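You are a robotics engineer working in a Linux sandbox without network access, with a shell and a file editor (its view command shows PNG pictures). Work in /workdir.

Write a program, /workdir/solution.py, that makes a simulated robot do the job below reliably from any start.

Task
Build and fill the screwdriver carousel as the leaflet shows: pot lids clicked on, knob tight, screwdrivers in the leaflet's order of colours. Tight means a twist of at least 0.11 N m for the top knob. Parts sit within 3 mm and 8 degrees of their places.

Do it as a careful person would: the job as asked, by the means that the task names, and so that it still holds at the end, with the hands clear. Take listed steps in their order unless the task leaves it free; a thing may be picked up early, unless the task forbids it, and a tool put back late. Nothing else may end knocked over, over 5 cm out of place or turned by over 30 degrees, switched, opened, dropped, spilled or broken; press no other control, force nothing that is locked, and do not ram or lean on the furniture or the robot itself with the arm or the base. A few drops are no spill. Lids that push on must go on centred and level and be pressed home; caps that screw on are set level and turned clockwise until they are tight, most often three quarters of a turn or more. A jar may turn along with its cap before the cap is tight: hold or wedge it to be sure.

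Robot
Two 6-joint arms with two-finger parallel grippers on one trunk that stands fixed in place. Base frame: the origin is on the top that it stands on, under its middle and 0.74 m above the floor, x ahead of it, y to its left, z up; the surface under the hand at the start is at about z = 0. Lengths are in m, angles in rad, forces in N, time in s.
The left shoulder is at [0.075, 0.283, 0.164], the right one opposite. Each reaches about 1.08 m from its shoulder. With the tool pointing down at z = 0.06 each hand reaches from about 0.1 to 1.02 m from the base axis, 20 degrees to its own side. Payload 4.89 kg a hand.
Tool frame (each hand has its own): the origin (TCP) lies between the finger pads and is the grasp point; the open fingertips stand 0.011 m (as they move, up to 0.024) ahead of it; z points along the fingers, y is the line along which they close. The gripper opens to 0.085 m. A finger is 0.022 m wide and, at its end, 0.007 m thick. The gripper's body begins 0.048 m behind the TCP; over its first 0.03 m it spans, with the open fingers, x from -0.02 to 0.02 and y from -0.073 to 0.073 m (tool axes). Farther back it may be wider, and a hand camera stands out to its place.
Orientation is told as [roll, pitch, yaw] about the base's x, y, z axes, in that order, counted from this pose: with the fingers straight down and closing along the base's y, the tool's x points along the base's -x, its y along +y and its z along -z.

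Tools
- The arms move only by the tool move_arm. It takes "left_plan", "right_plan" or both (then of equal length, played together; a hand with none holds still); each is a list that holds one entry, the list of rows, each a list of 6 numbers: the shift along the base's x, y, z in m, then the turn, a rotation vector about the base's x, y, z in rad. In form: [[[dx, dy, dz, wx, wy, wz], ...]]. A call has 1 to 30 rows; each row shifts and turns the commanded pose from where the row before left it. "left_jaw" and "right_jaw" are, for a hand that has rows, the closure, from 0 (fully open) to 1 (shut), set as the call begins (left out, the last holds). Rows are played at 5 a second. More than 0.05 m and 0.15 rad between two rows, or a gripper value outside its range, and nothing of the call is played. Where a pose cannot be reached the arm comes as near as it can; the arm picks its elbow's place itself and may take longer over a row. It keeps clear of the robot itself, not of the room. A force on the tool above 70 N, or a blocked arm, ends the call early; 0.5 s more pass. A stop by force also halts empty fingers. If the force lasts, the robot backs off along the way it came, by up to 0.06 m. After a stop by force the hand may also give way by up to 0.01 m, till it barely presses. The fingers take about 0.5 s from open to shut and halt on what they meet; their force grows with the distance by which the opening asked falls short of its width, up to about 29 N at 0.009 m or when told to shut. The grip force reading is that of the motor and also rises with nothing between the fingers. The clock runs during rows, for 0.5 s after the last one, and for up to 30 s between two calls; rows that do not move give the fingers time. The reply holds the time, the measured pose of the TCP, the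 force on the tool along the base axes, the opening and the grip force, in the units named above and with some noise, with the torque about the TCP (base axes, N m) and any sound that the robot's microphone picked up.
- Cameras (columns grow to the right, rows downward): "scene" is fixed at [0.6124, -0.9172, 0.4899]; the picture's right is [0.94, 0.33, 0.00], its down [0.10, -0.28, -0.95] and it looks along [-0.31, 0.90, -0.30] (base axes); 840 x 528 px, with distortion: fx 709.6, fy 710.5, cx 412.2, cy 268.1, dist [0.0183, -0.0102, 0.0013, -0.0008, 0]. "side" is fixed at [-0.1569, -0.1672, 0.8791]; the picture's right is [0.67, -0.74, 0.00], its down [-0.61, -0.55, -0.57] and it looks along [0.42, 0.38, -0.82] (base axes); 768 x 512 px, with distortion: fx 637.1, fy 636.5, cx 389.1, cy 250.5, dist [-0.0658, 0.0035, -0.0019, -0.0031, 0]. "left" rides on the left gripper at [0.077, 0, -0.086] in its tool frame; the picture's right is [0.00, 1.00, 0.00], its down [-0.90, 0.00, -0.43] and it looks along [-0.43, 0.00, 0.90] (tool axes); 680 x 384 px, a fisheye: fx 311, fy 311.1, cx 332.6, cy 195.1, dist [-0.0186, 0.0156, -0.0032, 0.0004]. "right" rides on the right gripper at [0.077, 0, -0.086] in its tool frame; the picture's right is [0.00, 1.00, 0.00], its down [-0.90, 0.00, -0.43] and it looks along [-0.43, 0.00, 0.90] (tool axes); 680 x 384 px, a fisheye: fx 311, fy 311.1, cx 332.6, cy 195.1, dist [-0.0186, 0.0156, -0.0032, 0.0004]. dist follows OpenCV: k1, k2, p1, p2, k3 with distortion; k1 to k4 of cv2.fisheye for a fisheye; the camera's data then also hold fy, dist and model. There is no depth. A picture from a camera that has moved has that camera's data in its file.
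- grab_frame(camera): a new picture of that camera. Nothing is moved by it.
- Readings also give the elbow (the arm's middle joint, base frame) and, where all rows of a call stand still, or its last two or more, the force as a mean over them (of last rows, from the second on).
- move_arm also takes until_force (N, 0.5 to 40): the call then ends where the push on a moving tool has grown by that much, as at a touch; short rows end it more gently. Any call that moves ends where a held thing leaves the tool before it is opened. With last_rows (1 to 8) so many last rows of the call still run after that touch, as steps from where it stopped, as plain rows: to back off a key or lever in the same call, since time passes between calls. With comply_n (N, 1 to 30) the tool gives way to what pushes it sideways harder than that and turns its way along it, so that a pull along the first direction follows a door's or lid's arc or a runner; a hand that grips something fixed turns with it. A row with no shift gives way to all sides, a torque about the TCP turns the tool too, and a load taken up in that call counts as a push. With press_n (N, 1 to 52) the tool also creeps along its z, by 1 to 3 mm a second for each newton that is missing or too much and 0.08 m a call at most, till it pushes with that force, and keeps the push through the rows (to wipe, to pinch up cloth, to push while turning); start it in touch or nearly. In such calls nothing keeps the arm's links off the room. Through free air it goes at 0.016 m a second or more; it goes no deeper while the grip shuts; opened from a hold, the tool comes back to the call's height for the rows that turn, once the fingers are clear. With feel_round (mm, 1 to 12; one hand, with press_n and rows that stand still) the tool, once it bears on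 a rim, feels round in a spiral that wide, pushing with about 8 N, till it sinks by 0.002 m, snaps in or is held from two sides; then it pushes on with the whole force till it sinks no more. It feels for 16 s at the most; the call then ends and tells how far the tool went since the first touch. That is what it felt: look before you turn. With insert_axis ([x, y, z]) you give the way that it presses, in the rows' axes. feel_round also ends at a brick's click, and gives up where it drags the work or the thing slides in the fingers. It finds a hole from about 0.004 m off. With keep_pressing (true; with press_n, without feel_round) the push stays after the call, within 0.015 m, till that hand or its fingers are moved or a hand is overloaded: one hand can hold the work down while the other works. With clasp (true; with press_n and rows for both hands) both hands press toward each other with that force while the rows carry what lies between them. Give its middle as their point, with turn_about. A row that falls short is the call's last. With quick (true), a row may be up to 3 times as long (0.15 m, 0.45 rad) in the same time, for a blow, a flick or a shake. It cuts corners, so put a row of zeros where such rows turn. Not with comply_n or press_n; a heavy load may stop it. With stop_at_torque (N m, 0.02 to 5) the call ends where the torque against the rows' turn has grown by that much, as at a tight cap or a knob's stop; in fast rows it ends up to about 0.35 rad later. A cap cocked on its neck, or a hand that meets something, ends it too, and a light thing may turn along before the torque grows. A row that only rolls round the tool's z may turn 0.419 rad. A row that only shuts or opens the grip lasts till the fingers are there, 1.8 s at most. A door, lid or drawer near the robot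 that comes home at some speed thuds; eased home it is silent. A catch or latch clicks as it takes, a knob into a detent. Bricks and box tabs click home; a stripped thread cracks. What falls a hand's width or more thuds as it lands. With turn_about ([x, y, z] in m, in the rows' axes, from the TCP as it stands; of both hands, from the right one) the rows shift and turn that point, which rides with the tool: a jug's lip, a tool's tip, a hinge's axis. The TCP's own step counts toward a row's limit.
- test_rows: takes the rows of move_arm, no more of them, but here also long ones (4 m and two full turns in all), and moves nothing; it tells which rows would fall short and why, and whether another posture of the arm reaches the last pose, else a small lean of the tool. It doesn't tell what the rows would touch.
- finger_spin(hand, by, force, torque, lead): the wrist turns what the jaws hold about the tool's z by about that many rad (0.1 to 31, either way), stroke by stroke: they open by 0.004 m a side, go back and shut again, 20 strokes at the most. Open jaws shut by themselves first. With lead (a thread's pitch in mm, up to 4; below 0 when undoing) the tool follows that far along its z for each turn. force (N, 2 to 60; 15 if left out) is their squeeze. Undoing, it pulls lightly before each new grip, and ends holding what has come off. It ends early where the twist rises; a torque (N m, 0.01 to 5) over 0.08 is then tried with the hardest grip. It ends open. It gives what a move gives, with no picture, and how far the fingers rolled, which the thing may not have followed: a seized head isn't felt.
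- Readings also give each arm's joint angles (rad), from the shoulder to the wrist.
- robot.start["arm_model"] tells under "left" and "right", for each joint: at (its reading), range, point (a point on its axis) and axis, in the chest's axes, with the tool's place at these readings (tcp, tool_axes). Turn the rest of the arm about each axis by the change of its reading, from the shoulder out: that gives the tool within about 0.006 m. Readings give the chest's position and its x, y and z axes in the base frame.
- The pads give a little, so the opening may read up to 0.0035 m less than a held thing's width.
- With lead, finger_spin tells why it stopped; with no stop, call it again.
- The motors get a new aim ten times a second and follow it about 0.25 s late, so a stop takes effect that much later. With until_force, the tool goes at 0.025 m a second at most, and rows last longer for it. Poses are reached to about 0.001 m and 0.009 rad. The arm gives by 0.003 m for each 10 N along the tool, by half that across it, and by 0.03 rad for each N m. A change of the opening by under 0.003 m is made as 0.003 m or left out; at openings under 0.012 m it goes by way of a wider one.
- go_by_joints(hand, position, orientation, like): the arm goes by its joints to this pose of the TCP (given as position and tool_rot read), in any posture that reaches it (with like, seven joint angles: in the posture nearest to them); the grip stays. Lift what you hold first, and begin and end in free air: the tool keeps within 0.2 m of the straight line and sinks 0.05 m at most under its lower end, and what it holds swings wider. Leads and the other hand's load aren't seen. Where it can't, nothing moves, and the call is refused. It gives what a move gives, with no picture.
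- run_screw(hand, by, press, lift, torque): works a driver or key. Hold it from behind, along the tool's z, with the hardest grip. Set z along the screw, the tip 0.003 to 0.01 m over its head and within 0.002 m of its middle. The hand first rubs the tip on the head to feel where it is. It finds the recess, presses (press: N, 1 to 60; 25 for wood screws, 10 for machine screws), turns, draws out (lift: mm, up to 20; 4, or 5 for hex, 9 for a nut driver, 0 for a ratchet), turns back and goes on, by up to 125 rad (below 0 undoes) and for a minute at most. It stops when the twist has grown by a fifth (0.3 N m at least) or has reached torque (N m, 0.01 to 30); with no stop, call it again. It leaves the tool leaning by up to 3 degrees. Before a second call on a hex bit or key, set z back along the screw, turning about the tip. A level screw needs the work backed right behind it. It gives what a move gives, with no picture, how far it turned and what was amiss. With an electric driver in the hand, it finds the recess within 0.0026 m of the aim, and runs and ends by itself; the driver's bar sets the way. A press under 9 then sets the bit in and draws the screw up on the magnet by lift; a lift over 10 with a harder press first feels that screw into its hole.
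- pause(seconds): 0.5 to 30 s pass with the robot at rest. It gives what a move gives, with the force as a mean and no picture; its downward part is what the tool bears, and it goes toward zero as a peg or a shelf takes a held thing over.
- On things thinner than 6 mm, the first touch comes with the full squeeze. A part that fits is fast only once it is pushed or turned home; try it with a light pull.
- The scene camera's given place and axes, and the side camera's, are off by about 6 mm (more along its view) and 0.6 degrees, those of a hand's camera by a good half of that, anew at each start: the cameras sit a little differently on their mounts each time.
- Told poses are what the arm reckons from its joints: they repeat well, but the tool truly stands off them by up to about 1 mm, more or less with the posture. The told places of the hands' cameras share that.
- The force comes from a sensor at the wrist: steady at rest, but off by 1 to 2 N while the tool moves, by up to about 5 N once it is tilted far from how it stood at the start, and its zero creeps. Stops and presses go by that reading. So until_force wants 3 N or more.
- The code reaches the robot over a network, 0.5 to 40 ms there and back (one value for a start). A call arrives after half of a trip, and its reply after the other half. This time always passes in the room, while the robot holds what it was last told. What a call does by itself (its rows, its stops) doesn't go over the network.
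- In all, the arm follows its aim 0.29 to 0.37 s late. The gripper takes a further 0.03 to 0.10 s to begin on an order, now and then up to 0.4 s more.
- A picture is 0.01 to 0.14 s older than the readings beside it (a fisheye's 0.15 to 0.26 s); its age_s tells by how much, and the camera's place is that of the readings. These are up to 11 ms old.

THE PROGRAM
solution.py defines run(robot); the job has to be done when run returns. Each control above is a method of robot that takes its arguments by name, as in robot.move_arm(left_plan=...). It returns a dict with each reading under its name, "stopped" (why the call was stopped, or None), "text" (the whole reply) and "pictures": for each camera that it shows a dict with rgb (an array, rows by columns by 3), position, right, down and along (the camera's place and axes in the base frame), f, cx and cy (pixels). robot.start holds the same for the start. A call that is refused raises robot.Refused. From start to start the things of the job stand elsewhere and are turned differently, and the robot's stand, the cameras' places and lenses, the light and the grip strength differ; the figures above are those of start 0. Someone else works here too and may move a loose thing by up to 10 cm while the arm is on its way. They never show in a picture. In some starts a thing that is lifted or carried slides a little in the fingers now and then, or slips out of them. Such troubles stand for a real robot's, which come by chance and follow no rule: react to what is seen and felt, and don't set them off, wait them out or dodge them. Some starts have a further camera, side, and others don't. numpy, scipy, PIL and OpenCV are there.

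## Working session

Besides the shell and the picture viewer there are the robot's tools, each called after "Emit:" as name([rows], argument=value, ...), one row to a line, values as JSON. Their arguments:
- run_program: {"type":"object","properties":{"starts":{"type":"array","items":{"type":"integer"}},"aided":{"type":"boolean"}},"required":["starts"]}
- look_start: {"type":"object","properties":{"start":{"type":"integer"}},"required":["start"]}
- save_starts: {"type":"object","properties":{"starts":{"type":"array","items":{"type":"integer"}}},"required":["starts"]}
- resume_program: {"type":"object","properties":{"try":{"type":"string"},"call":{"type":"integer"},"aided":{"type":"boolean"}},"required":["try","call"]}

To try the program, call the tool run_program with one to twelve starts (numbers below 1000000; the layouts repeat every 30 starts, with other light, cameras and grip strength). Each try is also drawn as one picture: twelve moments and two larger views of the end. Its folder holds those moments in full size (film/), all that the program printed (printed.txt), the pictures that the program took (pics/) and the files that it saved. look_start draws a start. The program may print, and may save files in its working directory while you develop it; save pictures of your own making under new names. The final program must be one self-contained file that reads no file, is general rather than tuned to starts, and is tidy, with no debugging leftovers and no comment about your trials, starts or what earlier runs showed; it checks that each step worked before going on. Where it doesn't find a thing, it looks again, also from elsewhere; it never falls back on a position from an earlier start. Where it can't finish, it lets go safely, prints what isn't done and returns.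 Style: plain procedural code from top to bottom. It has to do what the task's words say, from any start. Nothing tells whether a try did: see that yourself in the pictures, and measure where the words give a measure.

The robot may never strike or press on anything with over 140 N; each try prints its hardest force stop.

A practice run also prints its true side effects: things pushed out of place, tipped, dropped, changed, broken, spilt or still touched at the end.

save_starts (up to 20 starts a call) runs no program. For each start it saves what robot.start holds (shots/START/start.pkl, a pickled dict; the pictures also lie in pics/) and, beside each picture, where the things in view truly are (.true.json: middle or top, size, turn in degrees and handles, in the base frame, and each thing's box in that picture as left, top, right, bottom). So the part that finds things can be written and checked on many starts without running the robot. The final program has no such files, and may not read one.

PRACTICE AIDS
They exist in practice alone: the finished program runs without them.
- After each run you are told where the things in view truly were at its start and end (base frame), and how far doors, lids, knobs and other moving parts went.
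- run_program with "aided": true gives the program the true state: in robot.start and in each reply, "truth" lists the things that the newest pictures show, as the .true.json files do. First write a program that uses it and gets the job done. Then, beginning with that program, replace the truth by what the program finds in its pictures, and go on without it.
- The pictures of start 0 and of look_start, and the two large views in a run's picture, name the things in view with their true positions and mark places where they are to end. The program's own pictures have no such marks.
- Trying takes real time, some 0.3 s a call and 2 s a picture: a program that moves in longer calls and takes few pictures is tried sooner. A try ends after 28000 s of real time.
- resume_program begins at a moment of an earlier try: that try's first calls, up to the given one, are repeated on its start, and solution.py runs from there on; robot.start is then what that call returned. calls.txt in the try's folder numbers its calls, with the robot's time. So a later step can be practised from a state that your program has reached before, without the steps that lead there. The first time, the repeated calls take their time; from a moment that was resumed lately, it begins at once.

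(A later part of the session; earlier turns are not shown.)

```bash
cd /workdir && sed -n 1,420p src/main.py
```

```text
"""Build and fill the screwdriver carousel with the right arm and its hand camera.

Lengths are in mm and angles in degrees, save where they go to or come from the robot.
The hand's orientation is a heading (where its camera looks) and a tilt (fingers forward).
A part's place is the middle of its underside.
"""
from contextlib import suppress
from itertools import product

import cv2
import numpy as np
from scipy.optimize import least_squares
from scipy.spatial import KDTree
from scipy.spatial.transform import Rotation

# The leaflet's order, which runs counter-clockwise as seen from above.
COLOURS = ['green', 'yellow', 'orange', 'red', 'pink', 'purple', 'blue', 'teal']
STEPS = ['bearing', 'turntable'] + 3 * ['pot'] + 3 * ['lid'] + ['column', 'disc', 'knob'] + COLOURS

# Hue and its span, lowest and highest saturation, lowest and highest value,
# in a picture that is balanced on the table's colour.
PAINTS = {
    'table': (38, 11, .145, .33, .5, 1.8), 'bare': (38, 13, .1, .31, .55, 1.8), 'shaded': (42, 16, .08, .33, .25, 2.2),
    'grey': (0, 999, -1, .14, .9, 9), 'pale': (0, 999, -1, .14, .6, 9),
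    'slate': (0, 999, -1, .2, -1, .8), 'dark': (0, 999, -1, 9, -1, .68), 'brass': (42, 9, .4, .74, .5, 9),
    'red': (3, 11, .5, 9, .25, 9), 'orange': (24, 9, .62, 9, .4, 9),
    'yellow': (50, 11, .52, 9, .6, 9), 'green': (125, 35, .28, 9, .15, 9),
    'teal': (180, 20, .33, 9, .2, 9), 'blue': (226, 22, .35, 9, .25, 9),
    'purple': (276, 22, .28, 9, .2, 9), 'pink': (336, 19, .3, .56, .65, 9),
}

# bodies: cylinders (radius, height); width: where it is gripped; low: the fingertips' height on it;
# seat: its height in the carousel; entry: the height at which it first meets its seat;
# rims: round outlines, each the paint inside it and its circles (radius, height);
# flanks: straight outlines (paint, radius, lowest and highest height);
# signs: rings (height, inner radius, outer radius, paint, whether that paint is wanted there).
PARTS = {
    'foot': dict(
        bodies=[(70, 12), (5, 132)], seat=0,
        rims=[('slate', [(70, 10), (70, 1), (68.5, 12)])],
        signs=[(12, 15, 66, 'slate', True), (6, 76, 84, 'slate', False)]),
    'bearing': dict(
        bodies=[(17, 9)], width=34, low=1, seat=12, entry=132,
        rims=[(None, [(17, 8.5), (17, .5)]), (None, [(16.7, 9)]), ('dark', [(5.8, 9)])],
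        signs=[(9, 8, 15, 'brass', True), (9, 0, 3.5, 'dark', True), (4, 22, 26, 'shaded', True)]),
    'turntable': dict(
        bodies=[(68, 8), (14, 26)], width=28, low=9, seat=21, entry=132,
        rims=[('blue', [(68, 4), (68, 0)])],
        signs=[(4, 20, 65, 'blue', True), (2, 73, 81, 'blue', False)]),
    'pot': dict(
        bodies=[(14, 24)], width=28, low=6, seat=25, entry=29,
        rims=[('dark', [(10.1, 24)]), (None, [(14, 14), (14, .5), (12.5, 24)])],
        signs=[(24, 10.5, 13, 'pale', True), (24, 0, 8, 'dark', True), (12, 23, 27, 'shaded', True)]),
    'lid': dict(
        bodies=[(15.3, 9)], width=30.6, low=1, seat=45, entry=49,
        rims=[(None, [(15.3, 8.5), (15.3, .5)]), (None, [(15, 9)])],
        signs=[(9, 5, 13, 'yellow', True), (9, 0, 5, 'yellow', True), (4, 20, 24, 'shaded', True)]),
    'column': dict(
        bodies=[(11, 49)], width=22, low=24, seat=47, entry=132,
        rims=[('dark', [(5.3, 49)]), (None, [(11, 48.5), (11, .5)]), (None, [(10.7, 49)])],
        signs=[(49, 6.5, 10, 'grey', True), (49, 0, 3.5, 'dark', True), (49, 13, 16, 'shaded', True)]),
    'disc': dict(
        bodies=[(58, 8), (14, 20)], width=28, low=10, seat=96, entry=132,
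        rims=[('pale', [(57.8, 8)]), (None, [(58, 7.5), (58, .3)])],
        signs=[(8, 18, 38, 'grey', True), (8, 51, 56, 'grey', True), (4, 64, 72, 'grey', False)]),
    'knob': dict(
        bodies=[(14, 19)], width=28, low=3, seat=123, entry=132,
        rims=[('dark', [(14, 17), (14, 1), (12, 19)])],
        signs=[(17, 0, 11, 'dark', True), (3, 0, 11, 'dark', True), (9, 22, 26, 'bare', True)]),
}
PARTS.update({colour: dict(
    bodies=[(7.5, 108)], width=15, low=81, seat=66, entry=104, rest=6,
    rims=[(colour, [(7.5, 106), (7.5, 101), (6.4, 108)])], flanks=[(colour, 6.9, 52, 80)],
    signs=[(108, 0, 6, colour, True), (78, 0, 4, colour, True), (50, 0, 4, colour, True),
           (108, 10, 14, colour, False)]) for colour in COLOURS})
# The seats on the two plates: their orbit, the radii of their edges, their count, and the edges' contrast.
SEATS = {'turntable': (44, (14.7, 17.2), 3, .15), 'disc': (45, (4.5,), 8, .3)}

# The parts that can topple, and the turn after which one that lies on its side looks the same from above.
LOOKS_ALIKE = {'column': 180, 'pot': 90}

# Parts that go far down the spindle are held aslant, so that the palm passes the spindle's top.
ASLANT, ANY_TILT = [28], [0, 10, 20, 30]

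DOWN = np.diag([-1., 1, -1])
UP = np.array([0., 0, 1])
WORK_MIDDLE = np.array([310., 190, 0])
SHIFTS = np.mgrid[-4:4.1:.5, -4:4.1:.5].reshape(2, -1).T
SLIDES = np.mgrid[-5:5.1:.5, -.7:.8:.7, -12:2.1:1].reshape(3, -1).T
S = {}


# ---------------------------------------------------------------- moving

def unit(angle):
    angle = np.radians(angle)
    return np.stack([np.cos(angle), np.sin(angle), 0 * angle], -1)


def bearing_of(vector):
    return np.degrees(np.arctan2(vector[1], vector[0]))


def wrap(angle, period=360):
    return (angle + period / 2) % period - period / 2


def lean(heading, tilt):
    return Rotation.from_euler('ZY', [heading, -tilt], degrees=True).as_matrix() @ DOWN


def level(point, height):
    return np.array([point[0], point[1], height], float)


def apart(a, b):
    return np.hypot(a[0] - b[0], a[1] - b[1])


def fingertip(width):
    """How far the fingertips stand ahead of the TCP at an opening."""
    return 11 + 57.15 * (np.sqrt(1 - (width / 114.3 - .092) ** 2) - .759)


def wrist(tcp, axes):
    """The right arm's three wrist housings, its swing, and how much reach it has to spare."""
    centre = tcp - 242 * axes[:, 2]
    swing = bearing_of(centre - S['shoulder']) - np.degrees(np.arcsin(134 / max(apart(centre, S['shoulder']), 134)))
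    side = unit(swing + 90)
    link = np.cross(axes[:, 2], side)
    middle = centre - 100 * link / np.linalg.norm(link)
    first = middle - 127 * side
    return np.array([centre, middle, first]), swing, 790 - np.linalg.norm(first - S['shoulder'])


def record(reply):
    S['reply'] = reply
    S['tcp'] = 1000 * np.array(reply['right_position'])
    S['axes'] = Rotation.from_euler('xyz', reply['right_tool_rot']).as_matrix() @ DOWN
    S['force'] = np.array(reply.get('right_mean force', reply['right_contact_force']))
    S['width'] = 1000 * reply['right_width']
    S['snapped'] |= any(line.startswith('heard') and 'snap' in line for line in reply['text'].split('\n'))


def take_aim():
    """Take the measured pose for the commanded one."""
    S['aim'], S['aim_axes'] = S['tcp'], S['axes']
    swing = wrist(S['tcp'], S['axes'])[1]
    S['heading'] = swing + wrap(bearing_of(S['axes'][:, 1]) - 90 - swing)
    S['tilt'] = np.degrees(np.arcsin(S['axes'][:, 2] @ unit(S['heading'])))


def row(shift, start_axes, end_axes):
    return [float(value) for value in np.r_[shift / 1000, Rotation.from_matrix(end_axes @ start_axes.T).as_rotvec()]]


def move(to, heading=None, tilt=None, width=None, step=40, touch=None):
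    """Go straight to a pose. With touch (N), stop at a contact and return False."""
    heading = S['heading'] if heading is None else heading
    tilt = S['tilt'] if tilt is None else tilt
    way = to - S['aim']
    if width is None and np.linalg.norm(way) + abs(heading - S['heading']) + abs(tilt - S['tilt']) < .25:
        return True
    count = int(max(np.linalg.norm(way) / step, np.hypot(heading - S['heading'], tilt - S['tilt']) / 7.5)) + 1
    poses = [S['aim_axes']] + [lean(*angles) for angles in
                               np.linspace([S['heading'], S['tilt']], [heading, tilt], count + 1)[1:]]
    rows = [row(way / count, a, b) for a, b in zip(poses, poses[1:])] + 2 * [6 * [0.]]
    options = {} if touch is None else {'until_force': touch}
    if width is not None:
        options['right_jaw'] = 1 - width / 85
    for first in range(0, len(rows), 30):
        record(S['robot'].move_arm(right_plan=[rows[first:first + 30]], **options))
        stopped = S['reply']['stopped']
        if stopped and "row's line" in stopped:
            S['aim'] = S['aim'] + way * ((S['tcp'] - S['aim']) @ way) / (way @ way)
            S['aim_axes'] = poses[-1]
            return False
        if stopped:
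            take_aim()
            raise RuntimeError(stopped)
    S['aim'], S['aim_axes'], S['heading'], S['tilt'] = np.array(to, float), poses[-1], heading, tilt
    if np.linalg.norm(S['force']) < 2.5:
        if np.linalg.norm(S['tcp'] - to) > 6:
            take_aim()
            raise RuntimeError('the arm fell short')
        S['aim'] += .3 * (S['tcp'] - S['aim'])
    return True


def set_jaws(width):
    record(S['robot'].move_arm(right_plan=[3 * [6 * [0.]]], right_jaw=1 - width / 85))
    if S['reply']['stopped']:
        take_aim()


def sink(height):
    """Go straight down to a height or till the tool rests on something; tell whether it got there."""
    free = S['force'][2]
    while S['aim'][2] > height + .5 and not move(level(S['aim'], height), step=5, touch=4):
        for _ in range(2):
            move(level(S['aim'], max(S['aim'][2] - 1.5, height)))
            if S['force'][2] - free > 2.5:
                return False
    return True


def rise(height):
    if height > S['aim'][2]:
        move(level(S['aim'], height), step=15)


def travel(to, heading, tilt, width=None):
    """Go to a pose above the work; the hand turns over the carousel, where it has room."""
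    rise(min(to[2], clear_height()))
    if abs(heading - S['heading']) + abs(tilt - S['tilt']) > 3:
        hub = level(S['centre'], max(to[2], clear_height()))
        if apart(S['aim'], hub) > 70:
            move(hub, width=width)
        move(hub, heading, tilt, width)
    move(to, heading, tilt, width)


def clear_height():
    """The TCP's height at which the hand and its load pass over all the parts."""
    tallest = 174 if COLOURS[0] in S['done'] else 136
    load = -(lean(0, S['hold']['tilt']) @ S['hold']['offset'])[2] if S['hold'] else 28
    return tallest + load + 14


def park_left_arm():
    """Raise the left arm and swing it aside, along a path of joint angles."""
    model = S['robot'].start['arm_model']['left']
    waypoints = [S['reply']['left_joint angles'], [0, 0, 0, .4, .4, np.pi / 2, 0], [1.2, 0, 0, .3, .3, np.pi / 2, 0]]
    poses = []
    for start, end in zip(waypoints, waypoints[1:]):
        for angles in np.linspace(start, end, int(np.abs(np.subtract(end, start)).max() / .06) + 2):
            tcp, axes = np.array(model['tcp']), np.eye(3)
            for joint in reversed(range(7)):
                turn = Rotation.from_rotvec(np.array(model['axis'][joint]) * (angles[joint] - model['at'][joint]))
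                tcp = turn.apply(tcp - model['point'][joint]) + model['point'][joint]
                axes = turn.as_matrix() @ axes
            poses.append((1000 * tcp, axes))
    rows = [row(b[0] - a[0], a[1], b[1]) for a, b in zip(poses, poses[1:])]
    for first in range(0, len(rows), 30):
        record(S['robot'].move_arm(left_plan=[rows[first:first + 30]]))
    if S['reply']['left_position'][2] < .5:
        raise RuntimeError('the left arm is in the way')


# ---------------------------------------------------------------- seeing

def project(pic, points):
    seen = (points - pic['eye']) @ pic['axes'].T
    radius = np.hypot(seen[..., 0], seen[..., 1]) + 1e-9
    angle = np.arctan2(radius, seen[..., 2])
    scale = angle * np.polyval([*pic['dist'][::-1], 1], angle * angle) / radius
    return np.stack([pic['f'] * scale * seen[..., 0] + pic['cx'], pic['fy'] * scale * seen[..., 1] + pic['cy']], -1)


def sample(image, pixels):
    flat = pixels.reshape(-1, pixels.shape[-2], 2).astype(np.float32)
    return cv2.remap(image, flat, None, cv2.INTER_LINEAR).reshape(pixels.shape[:-1] + image.shape[2:])


def remount(pic, mount):
    """Reckon a picture's camera pose from the tool's, with a correcting shift and turn of the mount."""
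    eye, axes = S['camera']
    pic['eye'] = pic['tcp'] + pic['tool'] @ (eye + mount[:3])
    pic['axes'] = Rotation.from_rotvec(mount[3:6], degrees=True).as_matrix() @ axes @ pic['tool'].T


def grid(middle, half, step):
    offsets = np.arange(-round(half / step), round(half / step) + 1) * step
    return middle + np.stack([*np.meshgrid(offsets, offsets), np.zeros(2 * offsets.shape)], -1)


def unhidden(pic):
    """A mask of the pixels that lie inside the lens and are not covered by the fingers."""
    rows, columns = np.indices(pic['rgb'].shape[:2])
    mask = (np.hypot(columns - pic['cx'], rows - pic['cy']) < 1.03 * pic['f']) & (rows > 1) & (rows < len(rows) - 19)
    mask = mask.astype(np.float32)
    half, tip = pic['width'] / 2, fingertip(pic['width'])
    pad = [(12.5, half + y, tip + z) for y in (-1.5, 15) for z in (2, -40)]
    links = [(21, half - 1.5, tip - 37), (21, half + 26, tip - 37), (21, 75, -50), (21, 75, -70), (21, 4, -50)]
    for side in (-1, 1):
        for corners in (pad, links):
            points = np.array([(x * face, y * side, z) for x, y, z in corners for face in (-1, 1)])
            outline = project(pic, pic['tcp'] + points @ pic['tool'].T)
            cv2.fillConvexPoly(mask, cv2.convexHull(outline.round().astype(np.int32)), 0)
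    return mask


def white_of(pic, image):
    """The colour of a grey that is as bright as the table, whose beige is the commonest colour in the work area."""
    pixels = project(pic, grid(WORK_MIDDLE, 230, 10))
    colours = sample(image, pixels)[sample(pic['clear'], pixels) > .99] + 1
    alike = np.ptp(np.log(colours / colours[::20, None]), axis=2) < .09
    return np.median(colours[alike[alike.sum(1).argmax()]], 0) * np.float32([.91, .98, 1.11])


def look():
    pic = dict(S['robot'].grab_frame(camera='right')['pictures']['right'],
               width=S['width'], tcp=S['tcp'], tool=S['axes'], paints={})
    remount(pic, S['mount'])
    pic['clear'] = unhidden(pic)
    image = cv2.GaussianBlur(pic['rgb'].astype(np.float32), (0, 0), .7)
    if S['white'] is None:
        S['white'] = white_of(pic, image)
    pic['image'] = np.minimum(image / S['white'], 255 / S['white'].max())
    return pic


def likeness(pic, paint, pixels):
    """How much a picture looks like a paint at these pixels, from 0 to 1."""
    if paint not in pic['paints']:
        hue, span, pale, rich, dim, bright = PAINTS[paint]
        h, s, v = cv2.split(cv2.cvtColor(pic['image'], cv2.COLOR_RGB2HSV))
        margins = [(span - abs(wrap(h - hue))) / 6, (s - pale) / .06, (rich - s) / .06,
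                   (v - dim) / .15, (bright - v) / .15]
        pic['paints'][paint] = np.uint8(255 * np.clip(np.minimum.reduce(margins) + .5, 0, 1))
    return sample(pic['paints'][paint], pixels) / np.float32(255)


def peak(places, scores, middle, half, avoid):
    """The place with the highest score within a square and outside some circles, and that score."""
    scores = scores * (np.abs(places - middle)[..., :2].max(2) <= half)
    for x, y, radius in avoid:
        scores[np.hypot(places[..., 0] - x, places[..., 1] - y) < radius] = 0
    best = np.unravel_index(scores.argmax(), scores.shape)
    return places[best], scores[best]


def spot(pics, kind, middle, half, avoid=()):
    """The upright part's likeliest place within a square, by its colours, and a score of about 0 to 1."""
    signs = PARTS[kind]['signs']
    rim = max(sign[2] for sign in signs)
    step = 4 if rim > 50 else 1.5
    places = grid(middle, half + rim, step)
    scores = np.ones((len(pics),) + places.shape[:2], np.float32)
    for height, inner, outer, paint, wanted in signs:
        radius = np.linalg.norm(grid(0, outer, step), axis=2)
        ring = np.float32((radius >= inner) & (radius <= outer))
        ring /= ring.sum()
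        for score, pic in zip(scores, pics):
            pixels = project(pic, places + height * UP)
            clear, match = sample(pic['clear'], pixels), likeness(pic, paint, pixels)
            share = cv2.filter2D(clear * (match if wanted else 1 - match), -1, ring)
            score *= np.maximum(share / np.maximum(cv2.filter2D(clear, -1, ring), .7) - .2, 0) / .8
    return peak(places, np.sort(scores, 0)[-3:].mean(0), middle, half, avoid)


def spot_fallen(pics, kind, middle, half, avoid):
    """The likeliest middle of a grey part that lies on its side, the bearing of its axis, and a score up to 1."""
    radius, length = PARTS[kind]['bodies'][0]
    places, around = grid(level(middle, radius), half + 36, 1.5), grid(0, 36, 1.5)
    grey, views = 0, 0
    for pic in pics:
        pixels = project(pic, places)
        seen = sample(pic['clear'], pixels) * (np.linalg.norm(places - pic['eye'], axis=2) < 1.2 * pic['eye'][2])
        grey, views = grey + seen * likeness(pic, 'pale', pixels), views + seen
    free = (places[..., 0] < S['leaflets']) & (KDTree(S['clutter'][:, :2]).query(places[..., :2])[0] > 8)
    grey = np.where(free & (views > .5), grey / np.maximum(views, .5), .5)
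    choices = []
    for angle in range(0, 180, 4):
        beyond = np.maximum(abs(around @ unit(angle)) - length / 2, abs(around @ unit(angle + 90)) - radius)
        inside, outside = beyond < 0, (beyond > 0) & (beyond < 6)
        scores = cv2.filter2D(grey, -1, inside / inside.sum() - outside / outside.sum())
        place, score = peak(places, scores, middle, half, avoid)
        choices.append((place, angle, score))
    return max(choices, key=lambda choice: choice[2])


def outward(tangents, spokes):
    normals = tangents[:, ::-1] * [1, -1] / np.linalg.norm(tangents, axis=1, keepdims=True)
    return normals * np.sign((normals * spokes).sum())


def outlines(pic, kind, place, axes):
    """For each of a part's outlines: the paint inside it, its visible points in the part's frame, and their normals."""
    for paint, circles in PARTS[kind]['rims']:
        count = int(np.clip(circles[0][0] * 3, 36, 120))
        each = np.arange(count)
        points = np.array([radius * unit(each * 360 / count) + height * UP for radius, height in circles])
        pixels = project(pic, place + points @ axes.T)
        normals = outward(np.roll(pixels[0], 1, 0) - np.roll(pixels[0], -1, 0), pixels[0] - pixels[0].mean(0))
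        yield paint, points[(pixels * normals).sum(2).argmax(0), each], normals
    for (paint, radius, low, high), side in product(PARTS[kind].get('flanks', []), (-90, 90)):
        middles = np.arange(low, high, 2.)[:, None] * UP
        points = middles + radius * unit(bearing_of((pic['eye'] - place) @ axes) + side)
        inner, pixels = (project(pic, place + line @ axes.T) for line in (middles, points))
        yield paint, points, outward(np.gradient(pixels, axis=0), pixels - inner)


def edge_at(pic, paint, pixels, normals):
    """The contrast across these pixels, and how much it looks like an edge of that paint (0 to 1)."""
    inner, outer = sample(pic['image'], pixels - normals), sample(pic['image'], pixels + normals)
    contrast = np.linalg.norm(inner - outer, axis=-1)
    relative = contrast / (.3 + (inner + outer).mean(-1) / 2)
    inside = likeness(pic, paint, pixels - 2.5 * normals) if paint else 1
    return contrast, relative / (relative + .2) * (.25 + .75 * inside) * sample(pic['clear'], pixels)


def trace(pic, kind, place, axes, reach):
    """Search for edges along a part's outlines, so many pixels to either side.

    Returns the outline points in the part's frame, the edges' pixels and normals, and how many points are in view.
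    """
    found, visible = [], 0
    steps = np.arange(-reach - .5, reach + .6, .5)
    for paint, points, normals in outlines(pic, kind, place, axes):
        pixels, each = project(pic, place + points @ axes.T), np.arange(len(points))
        lines = pixels[:, None] + steps[:, None] * normals[:, None]
        contrast, strength = edge_at(pic, paint, lines, normals[:, None])
        strength = strength[:, 1:-1] * (contrast[:, 1:-1] >= np.maximum(contrast[:, :-2], contrast[:, 2:]))
        best = strength.argmax(1)
        before, at, after = (contrast[each, best + shift] for shift in range(3))
        offsets = steps[best + 1] + .25 * np.clip((before - after) / np.minimum(before - 2 * at + after, -1e-6), -1, 1)
        clear = sample(pic['clear'], lines).min(1) > .99
        keep = clear & (strength[each, best] > .27)
        visible += clear.sum()
```

```bash
cd /workdir && sed -n 420,800p src/main.py
```

```text
        visible += clear.sum()
        found.append((points[keep], (pixels + offsets[:, None] * normals)[keep], normals[keep]))
    return [np.concatenate(column) for column in zip(*found)] + [visible]


def misfit(pic, edges, place, axes):
    points, pixels, normals, _ = edges
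    return ((project(pic, place + points @ axes.T) - pixels) * normals).sum(1)


def fit(pic, kind, pose, trials, spread):
    """Fit pose(values) to a part's edges, starting from the best of the trials.

    The values are expected near zero, with the given spread. Returns them and the share of the outline that fits.
    """
    score = 0
    for paint, points, normals in outlines(pic, kind, *pose(0 * trials[0])):
        still, *shifted = (project(pic, place + points @ axes.T)
                           for place, axes in map(pose, np.eye(len(spread) + 1)[:, 1:]))
        score += edge_at(pic, paint, still + np.tensordot(trials, shifted - still, 1), normals)[1].sum(1)
    values = trials[(score - .3 * ((trials / spread) ** 2).sum(1)).argmax()]
    for _ in range(2):
        edges = trace(pic, kind, *pose(values), 2)
        if len(edges[0]) < 8:
            return values, 0
        values = least_squares(lambda v: np.r_[misfit(pic, edges, *pose(v)), .3 * v / spread], values,
                               loss='cauchy', f_scale=.5, max_nfev=15).x
    return values, (abs(misfit(pic, edges, *pose(values))) < .8).sum() / max(edges[3], 20)


def measure(pic, kind, place):
    """The exact place of an upright part that stands within a few mm of the given one, or None."""
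    shift, share = fit(pic, kind, lambda v: (place + level(v, 0), np.eye(3)), SHIFTS, [5, 5])
    return place + level(shift, 0) if share > .45 else None


def pattern_turn(pic, centre, orbit, radii, count, cap):
    """The turn of so many equal circles that lie evenly round a centre, by the contrast across them."""
    turns = np.arange(0, 360, .25)
    middles, ring = centre + orbit * unit(turns)[:, None], unit(np.arange(0, 360, 7.5))
    score = 0
    for radius in radii:
        inner, outer = (project(pic, middles + (radius + side) * ring) for side in (-.7, .7))
        contrast = np.linalg.norm(sample(pic['image'], inner) - sample(pic['image'], outer), axis=2)
        score += (np.minimum(contrast, cap) * sample(pic['clear'], inner) * sample(pic['clear'], outer)).mean(1)
    return turns[score.reshape(count, -1).sum(0).argmax()]


def presence(pic, kind, place):
    """How much of a part's first sign shows at a place, from 0 to 1."""
    height, inner, outer, paint, _ = PARTS[kind]['signs'][0]
    ring = np.linspace(inner, outer, 4)[:, None, None] * unit(np.arange(0, 360, 15))
    pixels = project(pic, place + height * UP + ring)
    clear = sample(pic['clear'], pixels)
    return (clear * likeness(pic, paint, pixels)).mean() / max(clear.mean(), .3)


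def calibrate(pics, places):
    """Find how the camera sits on the hand from the big round parts' rims in many pictures."""
    kinds = list(places)
    values = np.r_[S['mount'], np.ravel([places[kind][:2] for kind in kinds])]
    weights = np.r_[3 * [1 / 4], 3 * [1 / .4], 2 * len(kinds) * [0]]

    def errors(trial):
        for pic in pics:
            remount(pic, trial)
        centres = trial[6:].reshape(-1, 2)
        return np.concatenate([misfit(pic, edges, level(centres[index], 0), np.eye(3))
                               for pic, index, edges in sightings] + [trial * weights])

    for reach in (8, 5, 3, 2, 2):
        sightings = [(pic, index, trace(pic, kinds[index], level(centre, 0), np.eye(3), reach))
                     for pic in pics for index, centre in enumerate(values[6:].reshape(-1, 2))
                     if apart(pic['eye'], centre) < 220]
        values = least_squares(errors, values, loss='cauchy', f_scale=reach / 5, max_nfev=10).x
        residual = np.median(abs(errors(values)))
    S['mount'] = values[:6]
    for pic in pics:
        pic['clear'] = unhidden(pic)
    return level(values[6:], 0), residual


# ---------------------------------------------------------------- finding

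def view_from(eye, heading, tilt):
    """Take a picture with the camera at this point, or as near to it as the arm reaches."""
    axes = lean(heading, tilt)
    tcp = eye - axes @ S['camera'][0]
    while wrist(tcp, axes)[2] < 0:
        tcp = tcp + 10 * unit(bearing_of(S['shoulder'] - tcp))
    while min(apart(tcp, post) - post[2] for post in S['fixed']) < 100:
        tcp = tcp + 10 * unit(bearing_of(WORK_MIDDLE - tcp))
    with suppress(RuntimeError):
        travel(tcp, heading, tilt, None if S['hold'] else 85)
    return look()


def survey(heading, tilt):
    """Pictures of the whole work area from above."""
    eyes = [(430, -40), (170, -40), (170, 110), (430, 110), (430, 260), (200, 260), (240, 400), (420, 400)]
    return [view_from(level(eye, 360), heading, tilt) for eye in eyes]


def footprints(thing):
    """Circles in which a thing cannot stand, because another or the robot is there."""
    others = [(*other['place'][:2], PARTS[other['kind']]['bodies'][0][0] + 4)
              for other in S['loose'] if other is not thing and other['place'] is not None]
    return others + [(*S['centre'][:2], 75)] + [(x, y, radius + 10) for x, y, radius, _ in S['fixed']]


def find(pics, thing, middle, half, least):
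    """Look for a thing on the table and note its place; tell whether it was found."""
    kind = thing['kind']
    place, score = spot(pics, kind, level(middle, PARTS[kind].get('rest', 0)), half, footprints(thing))
    # The screwdrivers hide one another, so they score lower.
    found = score > (least / 2 if kind in COLOURS else least)
    if found:
        thing.update(place=place, lies=None)
        if kind in COLOURS:
            S['block'][kind] = place
    return found


def find_fallen(pics, thing, middle, half):
    """Look for a thing that does not stand upright; note its middle and the likeliest bearing of its top end."""
    if thing['kind'] not in LOOKS_ALIKE:
        return False
    place, angle, score = spot_fallen(pics, thing['kind'], middle, half, footprints(thing))
    if score > .5:
        expected = bearing_of(place - middle) if thing['lies'] is None else thing['lies']
        thing.update(place=place, lies=expected + wrap(angle - expected, LOOKS_ALIKE[thing['kind']]))
    return score > .5


def search(thing):
    """Look for a thing that is not at its place: round where it last was, then everywhere from three sides."""
    if thing['place'] is not None:
        last, thing['place'] = thing['place'], None
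        eyes = [.75 * last + .25 * WORK_MIDDLE + 70 * unit(angle) for angle in (0, 120, 240)]
        pics = [view_from(level(eye, 360), -80, -15) for eye in eyes]
        if find(pics, thing, last, 140, .45) or find_fallen(pics, thing, last, 140):
            return
    for heading, tilt in ((-80, -15), (70, 0), (170, -10)):
        pics = survey(heading, tilt)
        if find(pics, thing, WORK_MIDDLE, 360, .4) or find_fallen(pics, thing, WORK_MIDDLE, 360):
            return
    raise LookupError('it was not found')


def refresh(pic):
    """Follow the loose things in view that have left their places; tell whether any has."""
    moved = False
    for thing in S['loose']:
        kind, place = thing['kind'], thing['place']
        if place is None or thing['lies'] is not None or apart(place, pic['tcp']) > 200:
            continue
        top = grid(place + PARTS[kind]['bodies'][0][1] * UP, 15, 15)
        if sample(pic['clear'], project(pic, top)).min() > .99 and spot([pic], kind, place, 6)[1] < .2:
            moved |= find([pic], thing, place, 120, .65)
    return moved


def map_surroundings(pics):
    """Note the lower edge of the leaflets along the far side, and posts for all else that is not table or a part."""
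    places = grid(WORK_MIDDLE, 450, 10)
    bare, views = 0, 0
    for pic in pics:
        pixels = project(pic, places)
        seen = sample(pic['clear'], pixels) * (np.linalg.norm(places - pic['eye'], axis=2) < 1.8 * pic['eye'][2])
        bare, views = bare + seen * likeness(pic, 'table', pixels), views + seen
    row_ends = np.where(bare > .4 * views, places[..., 0], 0).max(1)
    S['leaflets'] = max(np.median(row_ends[25:-30]), WORK_MIDDLE[0] + 150)
    taken = (bare < .4 * views) & (places[..., 0] < S['leaflets'])
    for x, y, radius in footprints(None) + [(*place[:2], 45) for place in S['block'].values()]:
        taken &= np.hypot(places[..., 0] - x, places[..., 1] - y) > radius + 15
    heights = np.minimum(50 * cv2.distanceTransform(taken.astype(np.uint8), cv2.DIST_L2, 3) - 25, 60)
    S['clutter'] = np.c_[places[taken][:, :2], np.full(taken.sum(), 5), heights[taken]]


def camera_on_hand(pic):
    """The told place and axes of a picture's camera in the tool's frame."""
    left, _, right = np.linalg.svd([pic['right'], pic['down'], pic['along']])
    return (1000 * np.array(pic['position']) - S['tcp']) @ S['axes'], left @ right @ S['axes']


def get_bearings():
    """Survey the table, calibrate the camera round the foot, and find the parts."""
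    S['camera'] = camera_on_hand(S['robot'].start['pictures']['right'])
    pics = []
    for heading, tilt in ((-80, -15), (70, 0), (170, -10)):
        pics += survey(heading, tilt)
        robot_itself = [(x, y, radius + 60) for x, y, radius, _ in S['fixed']]
        spots = {kind: spot(pics, kind, WORK_MIDDLE, 360, robot_itself) for kind in ('foot', 'turntable', 'disc')}
        if spots['foot'][1] < .4:
            continue
        S['centre'] = spots['foot'][0]
        for angle in (-60, 30, 120, 210):
            pics.append(view_from(S['centre'] - 35 * unit(angle) + 262 * UP, angle, 0))
        S['centre'], residual = calibrate(pics, {kind: place for kind, (place, score) in spots.items() if score > .4})
        if residual < .5:
            break
    else:
        raise RuntimeError('the foot was not found')
    for kind in ['turntable', 'disc', 'bearing'] + 3 * ['pot'] + 3 * ['lid'] + ['column', 'knob'] + COLOURS:
        S['loose'].append({'kind': kind, 'place': None, 'lies': None})
        middle, half = (np.mean(list(S['block'].values()), 0), 150) if S['block'] else (WORK_MIDDLE, 360)
        find(pics, S['loose'][-1], middle, half, .4)
    map_surroundings(pics)


def count_round(pic, kinds, count):
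    """Keep the numbering of a plate's seats in step with the parts in them, however far the plate has spun."""
    scores = [sum(presence(pic, kind, socket(kind, index + shift)) for kind, index in fitted() if kind in kinds)
              + .7 * (shift == 0) for shift in range(count)]
    S['turn'] += 360 / count * np.argmax(scores)


def see_carousel(pic):
    """Measure where the carousel stands, by its uppermost round plate, and how that plate is turned."""
    there = ['foot'] + S['done'] + ([] if S['hold'] else [S['step']])
    plates = [kind for kind in ('disc', 'turntable', 'foot') if kind in there]
    plates = plates[:2] if plates[0] == S['step'] else plates[:1]
    for moved, kind in product((False, True), plates):
        place, score = level(S['centre'], PARTS[kind]['seat']), 1
        if moved:
            place, score = spot([pic], kind, place, 130)
        place = measure(pic, kind, place) if score > .15 else None
        if place is not None:
            break
    else:
        return False
    S['centre'] = level(place, 0)
    if kind != 'foot':
        orbit, radii, count, cap = SEATS[kind]
        spin = wrap(pattern_turn(pic, place + 8 * UP, orbit, radii, count, cap) - S['turn'], 360 / count)
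        S['turn'] += spin
        if moved or abs(spin) > 6:
            count_round(pic, COLOURS if kind == 'disc' else ['lid' if 'lid' in S['done'] else 'pot'], count)
    return True


def carousel_views():
    """Pictures in which the carousel was measured: from above, then from higher up and from other sides."""
    heading, tilt = S['heading'], S['tilt'] if S['hold'] else np.clip(S['tilt'], 0, 10)
    for height, heading in ((0, heading), (60, heading), (60, 70), (60, 180), (60, -40)):
        ahead = (55 - 2 * tilt) * unit(heading)
        if S['hold'] and S['step'] in SEATS:
            ahead += min((120 * unit(heading + side) for side in (-90, 90)), key=lambda aside: aside[1] - aside[0])
        travel(level(S['centre'] + ahead, clear_height() + height), heading, tilt)
        pic = look()
        if see_carousel(pic):
            yield pic


# ---------------------------------------------------------------- planning

def hand_spheres(width):
    """The hand as spheres (x, y, z, radius) in the tool's frame."""
    half, tip = width / 2, fingertip(width)
    finger = [(x, half + 6.5, tip - back, 6.5) for x in (-5, 5) for back in (6, 18, 30)]
    finger += [(x, y, z, 10) for x in (-8, 8)
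               for y, z in ((half + 10, -20), (half + 26, -33), (half / 2 + 45, -52), (59, -72))]
    finger += [(0, 25, -68, 20)]
    body = [(0, 0, -68, 20), (0, 0, -125, 38), (0, 0, -170, 38), (-44, 0, -100, 15)]
    camera = [(55, 0, -110, 14), (85, 0, -105, 22)]
    return np.array(finger + [(x, -y, z, radius) for x, y, z, radius in finger] + body + camera)


def socket(kind, index):
    """Where a part belongs in the carousel; the index counts the seats or the holes."""
    place = level(S['centre'], PARTS[kind]['seat'])
    if kind in ('pot', 'lid'):
        return place + 44 * unit(S['turn'] + 120 * index)
    if kind in COLOURS:
        return place + 45 * unit(S['turn'] + 45 * index)
    return place


def fitted():
    """The parts in the carousel, each with the number of its seat."""
    return [(kind, COLOURS.index(kind) if kind in COLOURS else S['done'][:step].count(kind))
            for step, kind in enumerate(S['done'])]


def posts(skip=None):
    """The parts, the screwdrivers' block and the robot's own bases as posts (x, y, radius, height)."""
    standing = [(thing['kind'], thing['place']) for thing in S['loose']
                if thing is not skip and thing['place'] is not None]
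    standing += [(kind, socket(kind, index)) for kind, index in fitted()] + [('foot', S['centre'])]
    parts = [(*place[:2], radius, place[2] + height)
             for kind, place in standing for radius, height in PARTS[kind]['bodies']]
    return np.array(parts + [(*place[:2], 31, 44) for place in S['block'].values()] + S['fixed'])


def gaps(spheres, cylinders):
    """For each post, the gap to the nearest sphere."""
    out = np.linalg.norm(spheres[:, None, :2] - cylinders[:, :2], axis=2) - cylinders[:, 2]
    above = spheres[:, None, 2] - cylinders[:, 3]
    distance = np.hypot(np.maximum(out, 0), np.maximum(above, 0)) + np.minimum(np.maximum(out, above), 0)
    return (distance - spheres[:, None, 3]).min(0)


def leaflet_gaps(spheres):
    """For each sphere, the gap to the leaflets, which lean back at 60 degrees."""
    return .87 * (S['leaflets'] - spheres[:, 0]) + .5 * spheres[:, 2] - spheres[:, 3]


def plan(place, offsets, width, top, skip=None, liked=None, headings=range(-100, 245, 5)):
    """The cost, heading and tilt of the pose with most room for the hand at a place and on the way up to a height.

    offsets gives, for each tilt on offer, the way from the TCP to the place in the tool's frame.
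    """
    hand, known = hand_spheres(width), posts(skip)
    clutter = S['clutter'][np.linalg.norm(S['clutter'][:, :2] - place[:2], axis=1) < 130]
    liked = wrist(place, DOWN)[1] if liked is None else liked
    choices = []
    for (tilt, offset), heading in product(offsets.items(), headings):
        heading = 72 + wrap(heading - 72)
        axes = lean(heading, tilt)
        tcp = place - axes @ offset
        cost = .4 * abs(tilt) + .03 * abs(wrap(heading - liked))
        cost += 300 * sum(abs(heading - a) < 25 and tilt == b for a, b in S['failed'])
        for pose in (tcp, level(tcp, top), level(S['centre'], top)):
            housings, swing, spare = wrist(pose, axes)
            cost += 200 * max(-spare, 0) + 200 * max(abs(heading - swing) - 163, 0)
            spheres = np.r_[np.c_[pose + hand[:, :3] @ axes.T, hand[:, 3]], np.c_[housings, 3 * [60]]]
            cost += (np.maximum(10 - gaps(spheres, known), 0) ** 2).sum()
            if pose is tcp:
                cost += 1.5 * (10 - gaps(spheres, clutter).min(initial=10))
                cost += np.maximum(10 - leaflet_gaps(spheres), 0).sum()
        choices.append((cost, heading, tilt))
    return min(choices)


def free_place(thing):
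    """The place on the table that has most room round it for the hand."""
    places, others = grid(WORK_MIDDLE, 180, 10).reshape(-1, 3), np.r_[posts(thing), S['clutter']]
    reaches = others[:, 2] + np.clip(others[:, 3], 0, 120) / 2
    room = (np.linalg.norm(places[:, None, :2] - others[:, :2], axis=2) - reaches).min(1)
    return places[(np.minimum(room, 60) - np.linalg.norm(places - WORK_MIDDLE, axis=1) / 20).argmax()]


def grip_offset(width, low, tilt):
    """The way from the TCP to a point that lies so far below the fingertips, in the tool's frame."""
    slope = np.radians(tilt)
    height = low + fingertip(width) * np.cos(slope) + 11 * np.sin(slope)
    return lean(0, tilt).T @ [12 * np.sin(slope), 0, -height]


def plan_grip(thing, tilts, top):
    """The cost, heading and tilt of the best grip on an upright part, and the way from the TCP to the part."""
    part = PARTS[thing['kind']]
    offsets = {tilt: grip_offset(part['width'], part['low'], tilt) for tilt in tilts}
    cost, heading, tilt = plan(thing['place'], offsets, part['width'] + 11, top, thing)
    return cost, heading, tilt, offsets[tilt]


def plan_raising(thing, middle, heading, top):
    """The same for a lying part, with the hand leaning over its top end so that a quarter turn raises it."""
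    part, offsets = PARTS[thing['kind']], {}
    radius, length = part['bodies'][0]
    for tilt in (-50, -42):
        ahead = (lean(0, tilt) @ grip_offset(part['width'], part['low'] - length / 2, tilt + 90))[0]
        below = (lean(0, -tilt) @ grip_offset(part['width'], 1.5 - radius, -tilt))[2]
        offsets[tilt] = lean(0, tilt).T @ [ahead, 0, below]
    cost, heading, tilt = plan(middle, offsets, part['width'] + 11, top, thing, headings=[heading])
    return cost, heading, tilt, offsets[tilt]


# ---------------------------------------------------------------- handling

def holding(width):
    return abs(S['width'] - width + 1) < 3.5 and S['reply']['right_grip_force'] > 5


def close_on(place, offset, width):
    """Lower the open fingers round a part and shut them; tell whether they hold it."""
    tcp = place - lean(S['heading'], S['tilt']) @ offset
    move(level(tcp, S['aim'][2]))
    if sink(tcp[2]):
        # Fingers that stand a little too high would ride up over a flat part's edge.
```

```bash
cd /workdir && sed -n 800,1200p src/main.py
```

```text
        # Fingers that stand a little too high would ride up over a flat part's edge.
        for _ in range(3):
            if S['tcp'][2] > tcp[2] + .5:
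                move(S['aim'] - min(S['tcp'][2] - tcp[2], 1) * UP)
    elif S['tcp'][2] < tcp[2] + 2:
        move(level(S['aim'], S['tcp'][2]))
    else:
        raise RuntimeError('the fingers met something')
    set_jaws(0)
    if not holding(width):
        set_jaws(width + 11)
        return False
    S['hold'] = {'offset': S['axes'].T @ (place - S['tcp']) * [1, 0, 1], 'width': width, 'tilt': S['tilt'],
                 'home': (S['tcp'], S['heading'], S['tilt'])}
    S['failed'].pop()
    return True


def let_go():
    move(level(S['aim'], S['tcp'][2]))
    set_jaws(S['hold']['width'] + 9)
    S['hold'] = None


def set_down(tcp, heading, tilt):
    """Lower the held part onto the table, with the hand at about this pose, and let go."""
    travel(level(S['centre'] + 80 * unit(bearing_of(tcp - S['centre'])), clear_height()), heading, tilt)
    move(level(tcp, max(tcp[2] + 130, S['aim'][2] - 55)))
    sink(tcp[2] - 3)
    let_go()


def grip_standing(thing, tilts, top):
    kind, part = thing['kind'], PARTS[thing['kind']]
    _, heading, tilt, offset = plan_grip(thing, tilts, top)
    tcp = thing['place'] - lean(heading, tilt) @ offset
    S['failed'].append((heading, tilt))
    travel(level(tcp, clear_height()), heading, tilt, part['width'] + 11)
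    if refresh(look()):
        S['failed'].pop()
        raise RuntimeError('something was moved')
    if not sink(tcp[2] + part['bodies'][-1][1] - part['low'] + 20):
        raise RuntimeError('something is in the way')
    pic = look()
    place, score = spot([pic], kind, thing['place'], 9)
    place = measure(pic, kind, place) if score > .2 else None
    if place is None:
        place = measure(pic, kind, thing['place'])
    if place is None:
        search(thing)
        raise RuntimeError('it was not at its place')
    thing['place'] = place
    if not close_on(place, offset, part['width']):
        raise RuntimeError('the grip missed')


def stand_clear(thing, top):
    """Stand the held part at a free place."""
    rise(top)
    place, hold = free_place(thing), S['hold']
    _, heading, tilt = plan(place, {hold['tilt']: hold['offset']}, hold['width'] + 9, top, thing)
    set_down(place - lean(heading, tilt) @ hold['offset'], heading, tilt)
    thing['place'] = place


def see_fallen(thing):
    """Look closely at a fallen part."""
    pics = [view_from(level(thing['place'] + 30 * unit(angle), 270), -80, -15) for angle in (10, 190)]
    if not find_fallen(pics, thing, thing['place'], 30):
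        search(thing)
        raise RuntimeError('it was not at its place')


def grip_fallen(thing, heading, tilt, offset, width, top):
    """Grip a fallen part; after a miss, its axis is taken to lie the other way that looks the same."""
    S['failed'].append((heading, tilt))
    travel(level(thing['place'] - lean(heading, tilt) @ offset, top), heading, tilt, width + 11)
    if not close_on(thing['place'], offset, width):
        thing['lies'] += LOOKS_ALIKE[thing['kind']]
        raise RuntimeError('the grip missed')


def lay_clear(thing, top):
    """Move a fallen part to a free place, turned so that the hand can raise it there."""
    radius, length = PARTS[thing['kind']]['bodies'][0]
    clear, grips, turns = level(free_place(thing), radius), [], []
    for width, turn in ((2 * radius, 0), (length, 90)):
        offsets = {tilt: grip_offset(width, 1.5 - radius, tilt) for tilt in (0, 15, 30)}
        headings = [thing['lies'] + turn, thing['lies'] + turn + 180]
        cost, heading, tilt = plan(thing['place'], offsets, width + 11, top, thing, headings=headings)
        grips.append((cost + turn / 5, heading, tilt, width, offsets[tilt]))
    _, heading, tilt, width, offset = min(grips, key=lambda grip: grip[0])
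    for turn in range(0, 360, 15):
        cost, landing, _ = plan(clear, {tilt: offset}, width + 11, top, thing, headings=[heading + turn])
        turns.append((cost + plan_raising(thing, clear, thing['lies'] + turn, top)[0], thing['lies'] + turn, landing))
    _, lies, landing = min(turns)
    grip_fallen(thing, heading, tilt, offset, width, top)
    rise(top)
    set_down(clear - lean(landing, tilt) @ offset, landing, tilt)
    thing['place'], thing['lies'] = clear, lies
    see_fallen(thing)
    # The fingers have lined the part up better than a picture tells.
    thing['lies'] = lies


def stand_up(thing, top):
    """Give a fallen part a quarter turn, stand it at a free place and look how it stands.

    A pot that lay the other way round or upside down comes upright by further turns in the same sense.
    """
    part = PARTS[thing['kind']]
    see_fallen(thing)
    if apart(thing['place'], free_place(thing)) > 25 or plan_raising(thing, thing['place'], thing['lies'], top)[0] > 60:
        lay_clear(thing, top)
    _, heading, tilt, offset = plan_raising(thing, thing['place'], thing['lies'], top)
    grip_fallen(thing, heading, tilt, offset, part['width'], top)
    S['hold']['offset'] -= S['axes'].T @ unit(heading) * part['bodies'][0][1] / 2
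    S['hold']['tilt'] += 90
    stand_clear(thing, top)
    thing['lies'] = S['heading']
    search(thing)


def pick(thing):
    """Find a part, grip it and lift it clear."""
    if thing['place'] is None:
        search(thing)
    top = max(clear_height(), PARTS[thing['kind']]['low'] + 160)
    if thing['lies'] is not None:
        stand_up(thing, top)
    if thing['lies'] is not None:
        raise RuntimeError('it does not stand upright')
    tilts = ASLANT if thing['kind'] in ('bearing', 'turntable') else ANY_TILT
    if tilts is ASLANT and plan_grip(thing, tilts, top)[0] > 110 and apart(thing['place'], free_place(thing)) > 15:
        grip_standing(thing, ANY_TILT, top)
        stand_clear(thing, top)
    grip_standing(thing, tilts, top)
    S['failed'].clear()
    rise(top)
    move(level(S['centre'] + 80 * unit(bearing_of(thing['place'] - S['centre'])), clear_height()))


def sight_line():
    """The direction from the camera to the held part's grip, in the hand's level frame (forward, left, up)."""
    middle = (PARTS[S['step']]['low'] + 6) * UP
    line = lean(0, S['hold']['tilt']) @ (S['hold']['offset'] - S['camera'][0]) + middle
    return line / np.linalg.norm(line)


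def see_hold(pic):
    """Follow a part that slides in the fingers; its shift along the line of sight shows poorly and counts little."""
    hold, upright = S['hold'], lean(0, S['hold']['tilt']).T
    if S['step'] in COLOURS:
        return
    if S['step'] not in SEATS:
        pic = dict(pic, clear=np.ones_like(pic['clear']))

    def pose(shift):
        return pic['tcp'] + pic['tool'] @ (hold['offset'] + upright @ shift), pic['tool'] @ upright

    shift, share = fit(pic, S['step'], pose, SLIDES, [2, 1, 4])
    sight = sight_line()
    weighted = sight * [1, 0, 4]
    shift = (shift - sight * np.clip(shift @ weighted / (sight @ weighted), -3.5, 3.5)) * [1, 0, 1]
    if share > .35 and np.linalg.norm(shift) > .9:
        hold['offset'] = hold['offset'] + upright @ shift


def target_of(kind):
    return socket(kind, COLOURS.index(kind) if kind in COLOURS else S['done'].count(kind))


def held_place():
    return S['tcp'] + S['axes'] @ S['hold']['offset']


def tcp_for(place):
    return place - lean(S['heading'], S['hold']['tilt']) @ S['hold']['offset']


def feel_into(target, kind):
    """Lower the held part into its seat; where it meets the rim, lift it and try a little to one side."""
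    part, hold = PARTS[kind], S['hold']
    play = 3 if kind in COLOURS else 1.3
    nudges = [play * size * unit(S['heading'] + angle) for size, angle in
              ((0, 0), (1, 0), (1, 180), (1, 90), (1, 270), (2, 0), (2, 180))]
    for _ in range(12):
        move(level(tcp_for(target + nudges[0]), S['aim'][2]))
        if sink(tcp_for(target - 8 * UP)[2]):
            break
        if held_place()[2] < min((part['seat'] + part['entry']) / 2, part['seat'] + 20):
            return
        offset = hold['offset']
        if kind not in COLOURS:
            see_hold(look())
            sunk, sight = held_place()[2] - part['entry'], sight_line()
            if 1.2 < sunk < 15:
                hold['offset'] = hold['offset'] + lean(0, hold['tilt']).T @ [min(-sight[0] / sight[2], 1), 0, -1] * sunk
        if np.linalg.norm(hold['offset'] - offset) < 1:
            nudges.append(nudges.pop(0))
        rise(max(tcp_for(level(target, part['entry'] + 4))[2], S['tcp'][2] + 3))
    raise RuntimeError('it did not go into its seat')


def put(thing):
    """Carry the held part to the carousel, feel it into its seat and let go."""
    kind, part, hold = thing['kind'], PARTS[thing['kind']], S['hold']
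    opening = part['width'] + 9
    if kind == COLOURS[0]:
        S['turn'] = 135 + wrap(S['turn'] - 135, 45)
    inward = bearing_of(S['centre'] - target_of(kind)) if kind in ['pot', 'lid'] + COLOURS else None
    _, heading, tilt = plan(target_of(kind), {hold['tilt']: hold['offset']}, opening, clear_height(), thing, inward)
    travel(level(S['centre'], clear_height()), heading, tilt)
    pic = next(carousel_views(), None)
    if pic is None:
        raise RuntimeError('the carousel was not seen')
    see_hold(pic)
    travel(level(target_of(kind) - lean(heading, tilt) @ hold['offset'], clear_height()), heading, tilt)
    target = target_of(kind)
    if inward is not None:
        sink(tcp_for(level(target, part['entry'] + (25 if kind in COLOURS else 45)))[2])
        pic = look()
        see_hold(pic)
        see_carousel(pic)
        target = target_of(kind)
        if kind == 'lid':
            pot = measure(pic, 'pot', level(target, PARTS['pot']['seat']))
            if pot is None:
                raise RuntimeError('the pot was not seen')
            target = level(pot, part['seat'])
    feel_into(target, kind)
    let_go()


def in_place(thing):
    """Look whether a part sits in its seat; if it stands just beside it, note that place."""
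    kind = thing['kind']
    for pic in carousel_views():
        place, shown = measure(pic, kind, target_of(kind)), presence(pic, kind, target_of(kind))
        if place is not None and kind in ('pot', 'lid') and shown > .4:
            thing['place'] = place
            if apart(place, target_of(kind)) < 2.2:
                return True
        elif shown > .7 or (kind == 'column' and place is not None):
            return True
    return False


def press_lid(thing):
    """Press the lid home with the shut fingertips, harder step by step until it snaps."""
    place, top = target_of('lid'), 9 + fingertip(0)
    _, heading, _ = plan(place, {0: top * UP}, 0, clear_height(), thing, S['heading'])
    travel(level(place, clear_height()), heading, 0, 0)
    sink(place[2] + top - 5)
    if S['tcp'][2] > place[2] + top + 1.3:
        raise RuntimeError('the lid sits on the rim')
    while not S['snapped'] and S['force'][2] < 50 and S['aim'][2] > place[2] + top - 30:
        move(S['aim'] - 2 * UP)
    move(level(S['aim'], place[2] + top + 10), step=5)
    if not S['snapped']:
        raise RuntimeError('the lid did not click')


def tighten_knob():
    """Spin the knob down its thread, then turn it on in small steps until the wrist feels enough twist."""
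    place = target_of('knob')
    grip = place - lean(0, 0) @ grip_offset(PARTS['knob']['width'], PARTS['knob']['low'], 0)
    travel(level(grip, clear_height()), S['heading'], 0, 40)
    sink(grip[2])
    for _ in range(4):
        record(S['robot'].finger_spin(hand='right', by=20, force=20, torque=.15, lead=.8))
        take_aim()
        if S['reply']['stopped']:
            break
    move(level(place, S['aim'][2]), 90, 0)
    free = S['reply']['right_wrist_torque'][2]
    set_jaws(0)
    # Leaning on the knob keeps the foot from turning along.
    move(S['aim'] - 2.5 * UP)
    twists = [0]
    while len(twists) < 20 and min(twists[-2:]) < .16:
        move(S['aim'], S['heading'] - 1.5)
        twists.append(S['reply']['right_wrist_torque'][2] - free)
    move(S['aim'] + 2.5 * UP)
    set_jaws(40)
    if min(twists[-2:]) < .16 and np.mean(twists[-8:]) < .125:
        raise LookupError('the knob did not get tight')


def bring(thing):
    """Take a part to its seat and tell whether it is there; after a trouble the hand is left empty."""
    try:
        pick(thing)
        put(thing)
    except RuntimeError:
        if not S['hold']:
            raise
        if holding(S['hold']['width']):
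            with suppress(RuntimeError):
                set_down(*S['hold']['home'])
        if S['hold'] and holding(S['hold']['width']):
            raise LookupError('the part could not be put back')
        lost, S['hold'] = S['hold'], None
        if not (lost and apart(S['tcp'], S['centre']) < 75 and in_place(thing)):
            raise
        return True
    # A part that was felt all the way down the spindle cannot be anywhere else.
    return PARTS[thing['kind']]['entry'] == 132 or in_place(thing)


def build_step(kind):
    """Fit one part, trying again after any trouble."""
    thing = next(thing for thing in S['loose'] if thing['kind'] == kind)
    S.update(step=kind, failed=[], snapped=False)
    reason = 'it does not sit in its place'
    for _ in range(16):
        try:
            if bring(thing):
                if kind == 'lid':
                    press_lid(thing)
                if kind == 'knob':
                    tighten_knob()
                break
        except RuntimeError as trouble:
            reason = trouble
    else:
        raise LookupError(reason)
    S['loose'] = [other for other in S['loose'] if other is not thing]
    S['done'].append(kind)


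def withdraw():
    """Lower whatever is still held until it rests, let go of it, and lift the hand clear."""
    if S['hold']:
        with suppress(RuntimeError):
            sink(0)
        let_go()
    rise(260)


def run(robot):
    chest = np.array(robot.start['chest position'])
    left, right = (1000 * (chest + robot.start['arm_model'][hand]['point'][0]) for hand in ('left', 'right'))
    S.update(robot=robot, shoulder=right, fixed=[(left[0], left[1], 78, 240), (0, 0, 66, 110), (0, 0, 30, 900)],
             mount=np.zeros(6), white=None, centre=WORK_MIDDLE, turn=0., loose=[], block={},
             done=[], step=None, hold=None, failed=[], snapped=False)
    record(robot.start)
    take_aim()
    try:
        park_left_arm()
        get_bearings()
        for kind in STEPS:
            build_step(kind)
        print('The carousel is built and filled.')
    except (RuntimeError, LookupError, ValueError, robot.Refused) as trouble:
        print('Not done: %s (%s).' % (', '.join(STEPS[len(S['done']):]), trouble))
    with suppress(RuntimeError, robot.Refused):
        withdraw()
```

```bash
cd /workdir && cp src/main.py solution.py && grep -nE "open\(|truth|pickle|import os|print\(" solution.py; wc -l solution.py; python3 -m py_compile solution.py && md5sum solution.py
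```

```text
1153:        print('The carousel is built and filled.')
1155:        print('Not done: %s (%s).' % (', '.join(STEPS[len(S['done']):]), trouble))
1157 solution.py
b25da60fcfd678139d53547939114ecd  solution.py
```

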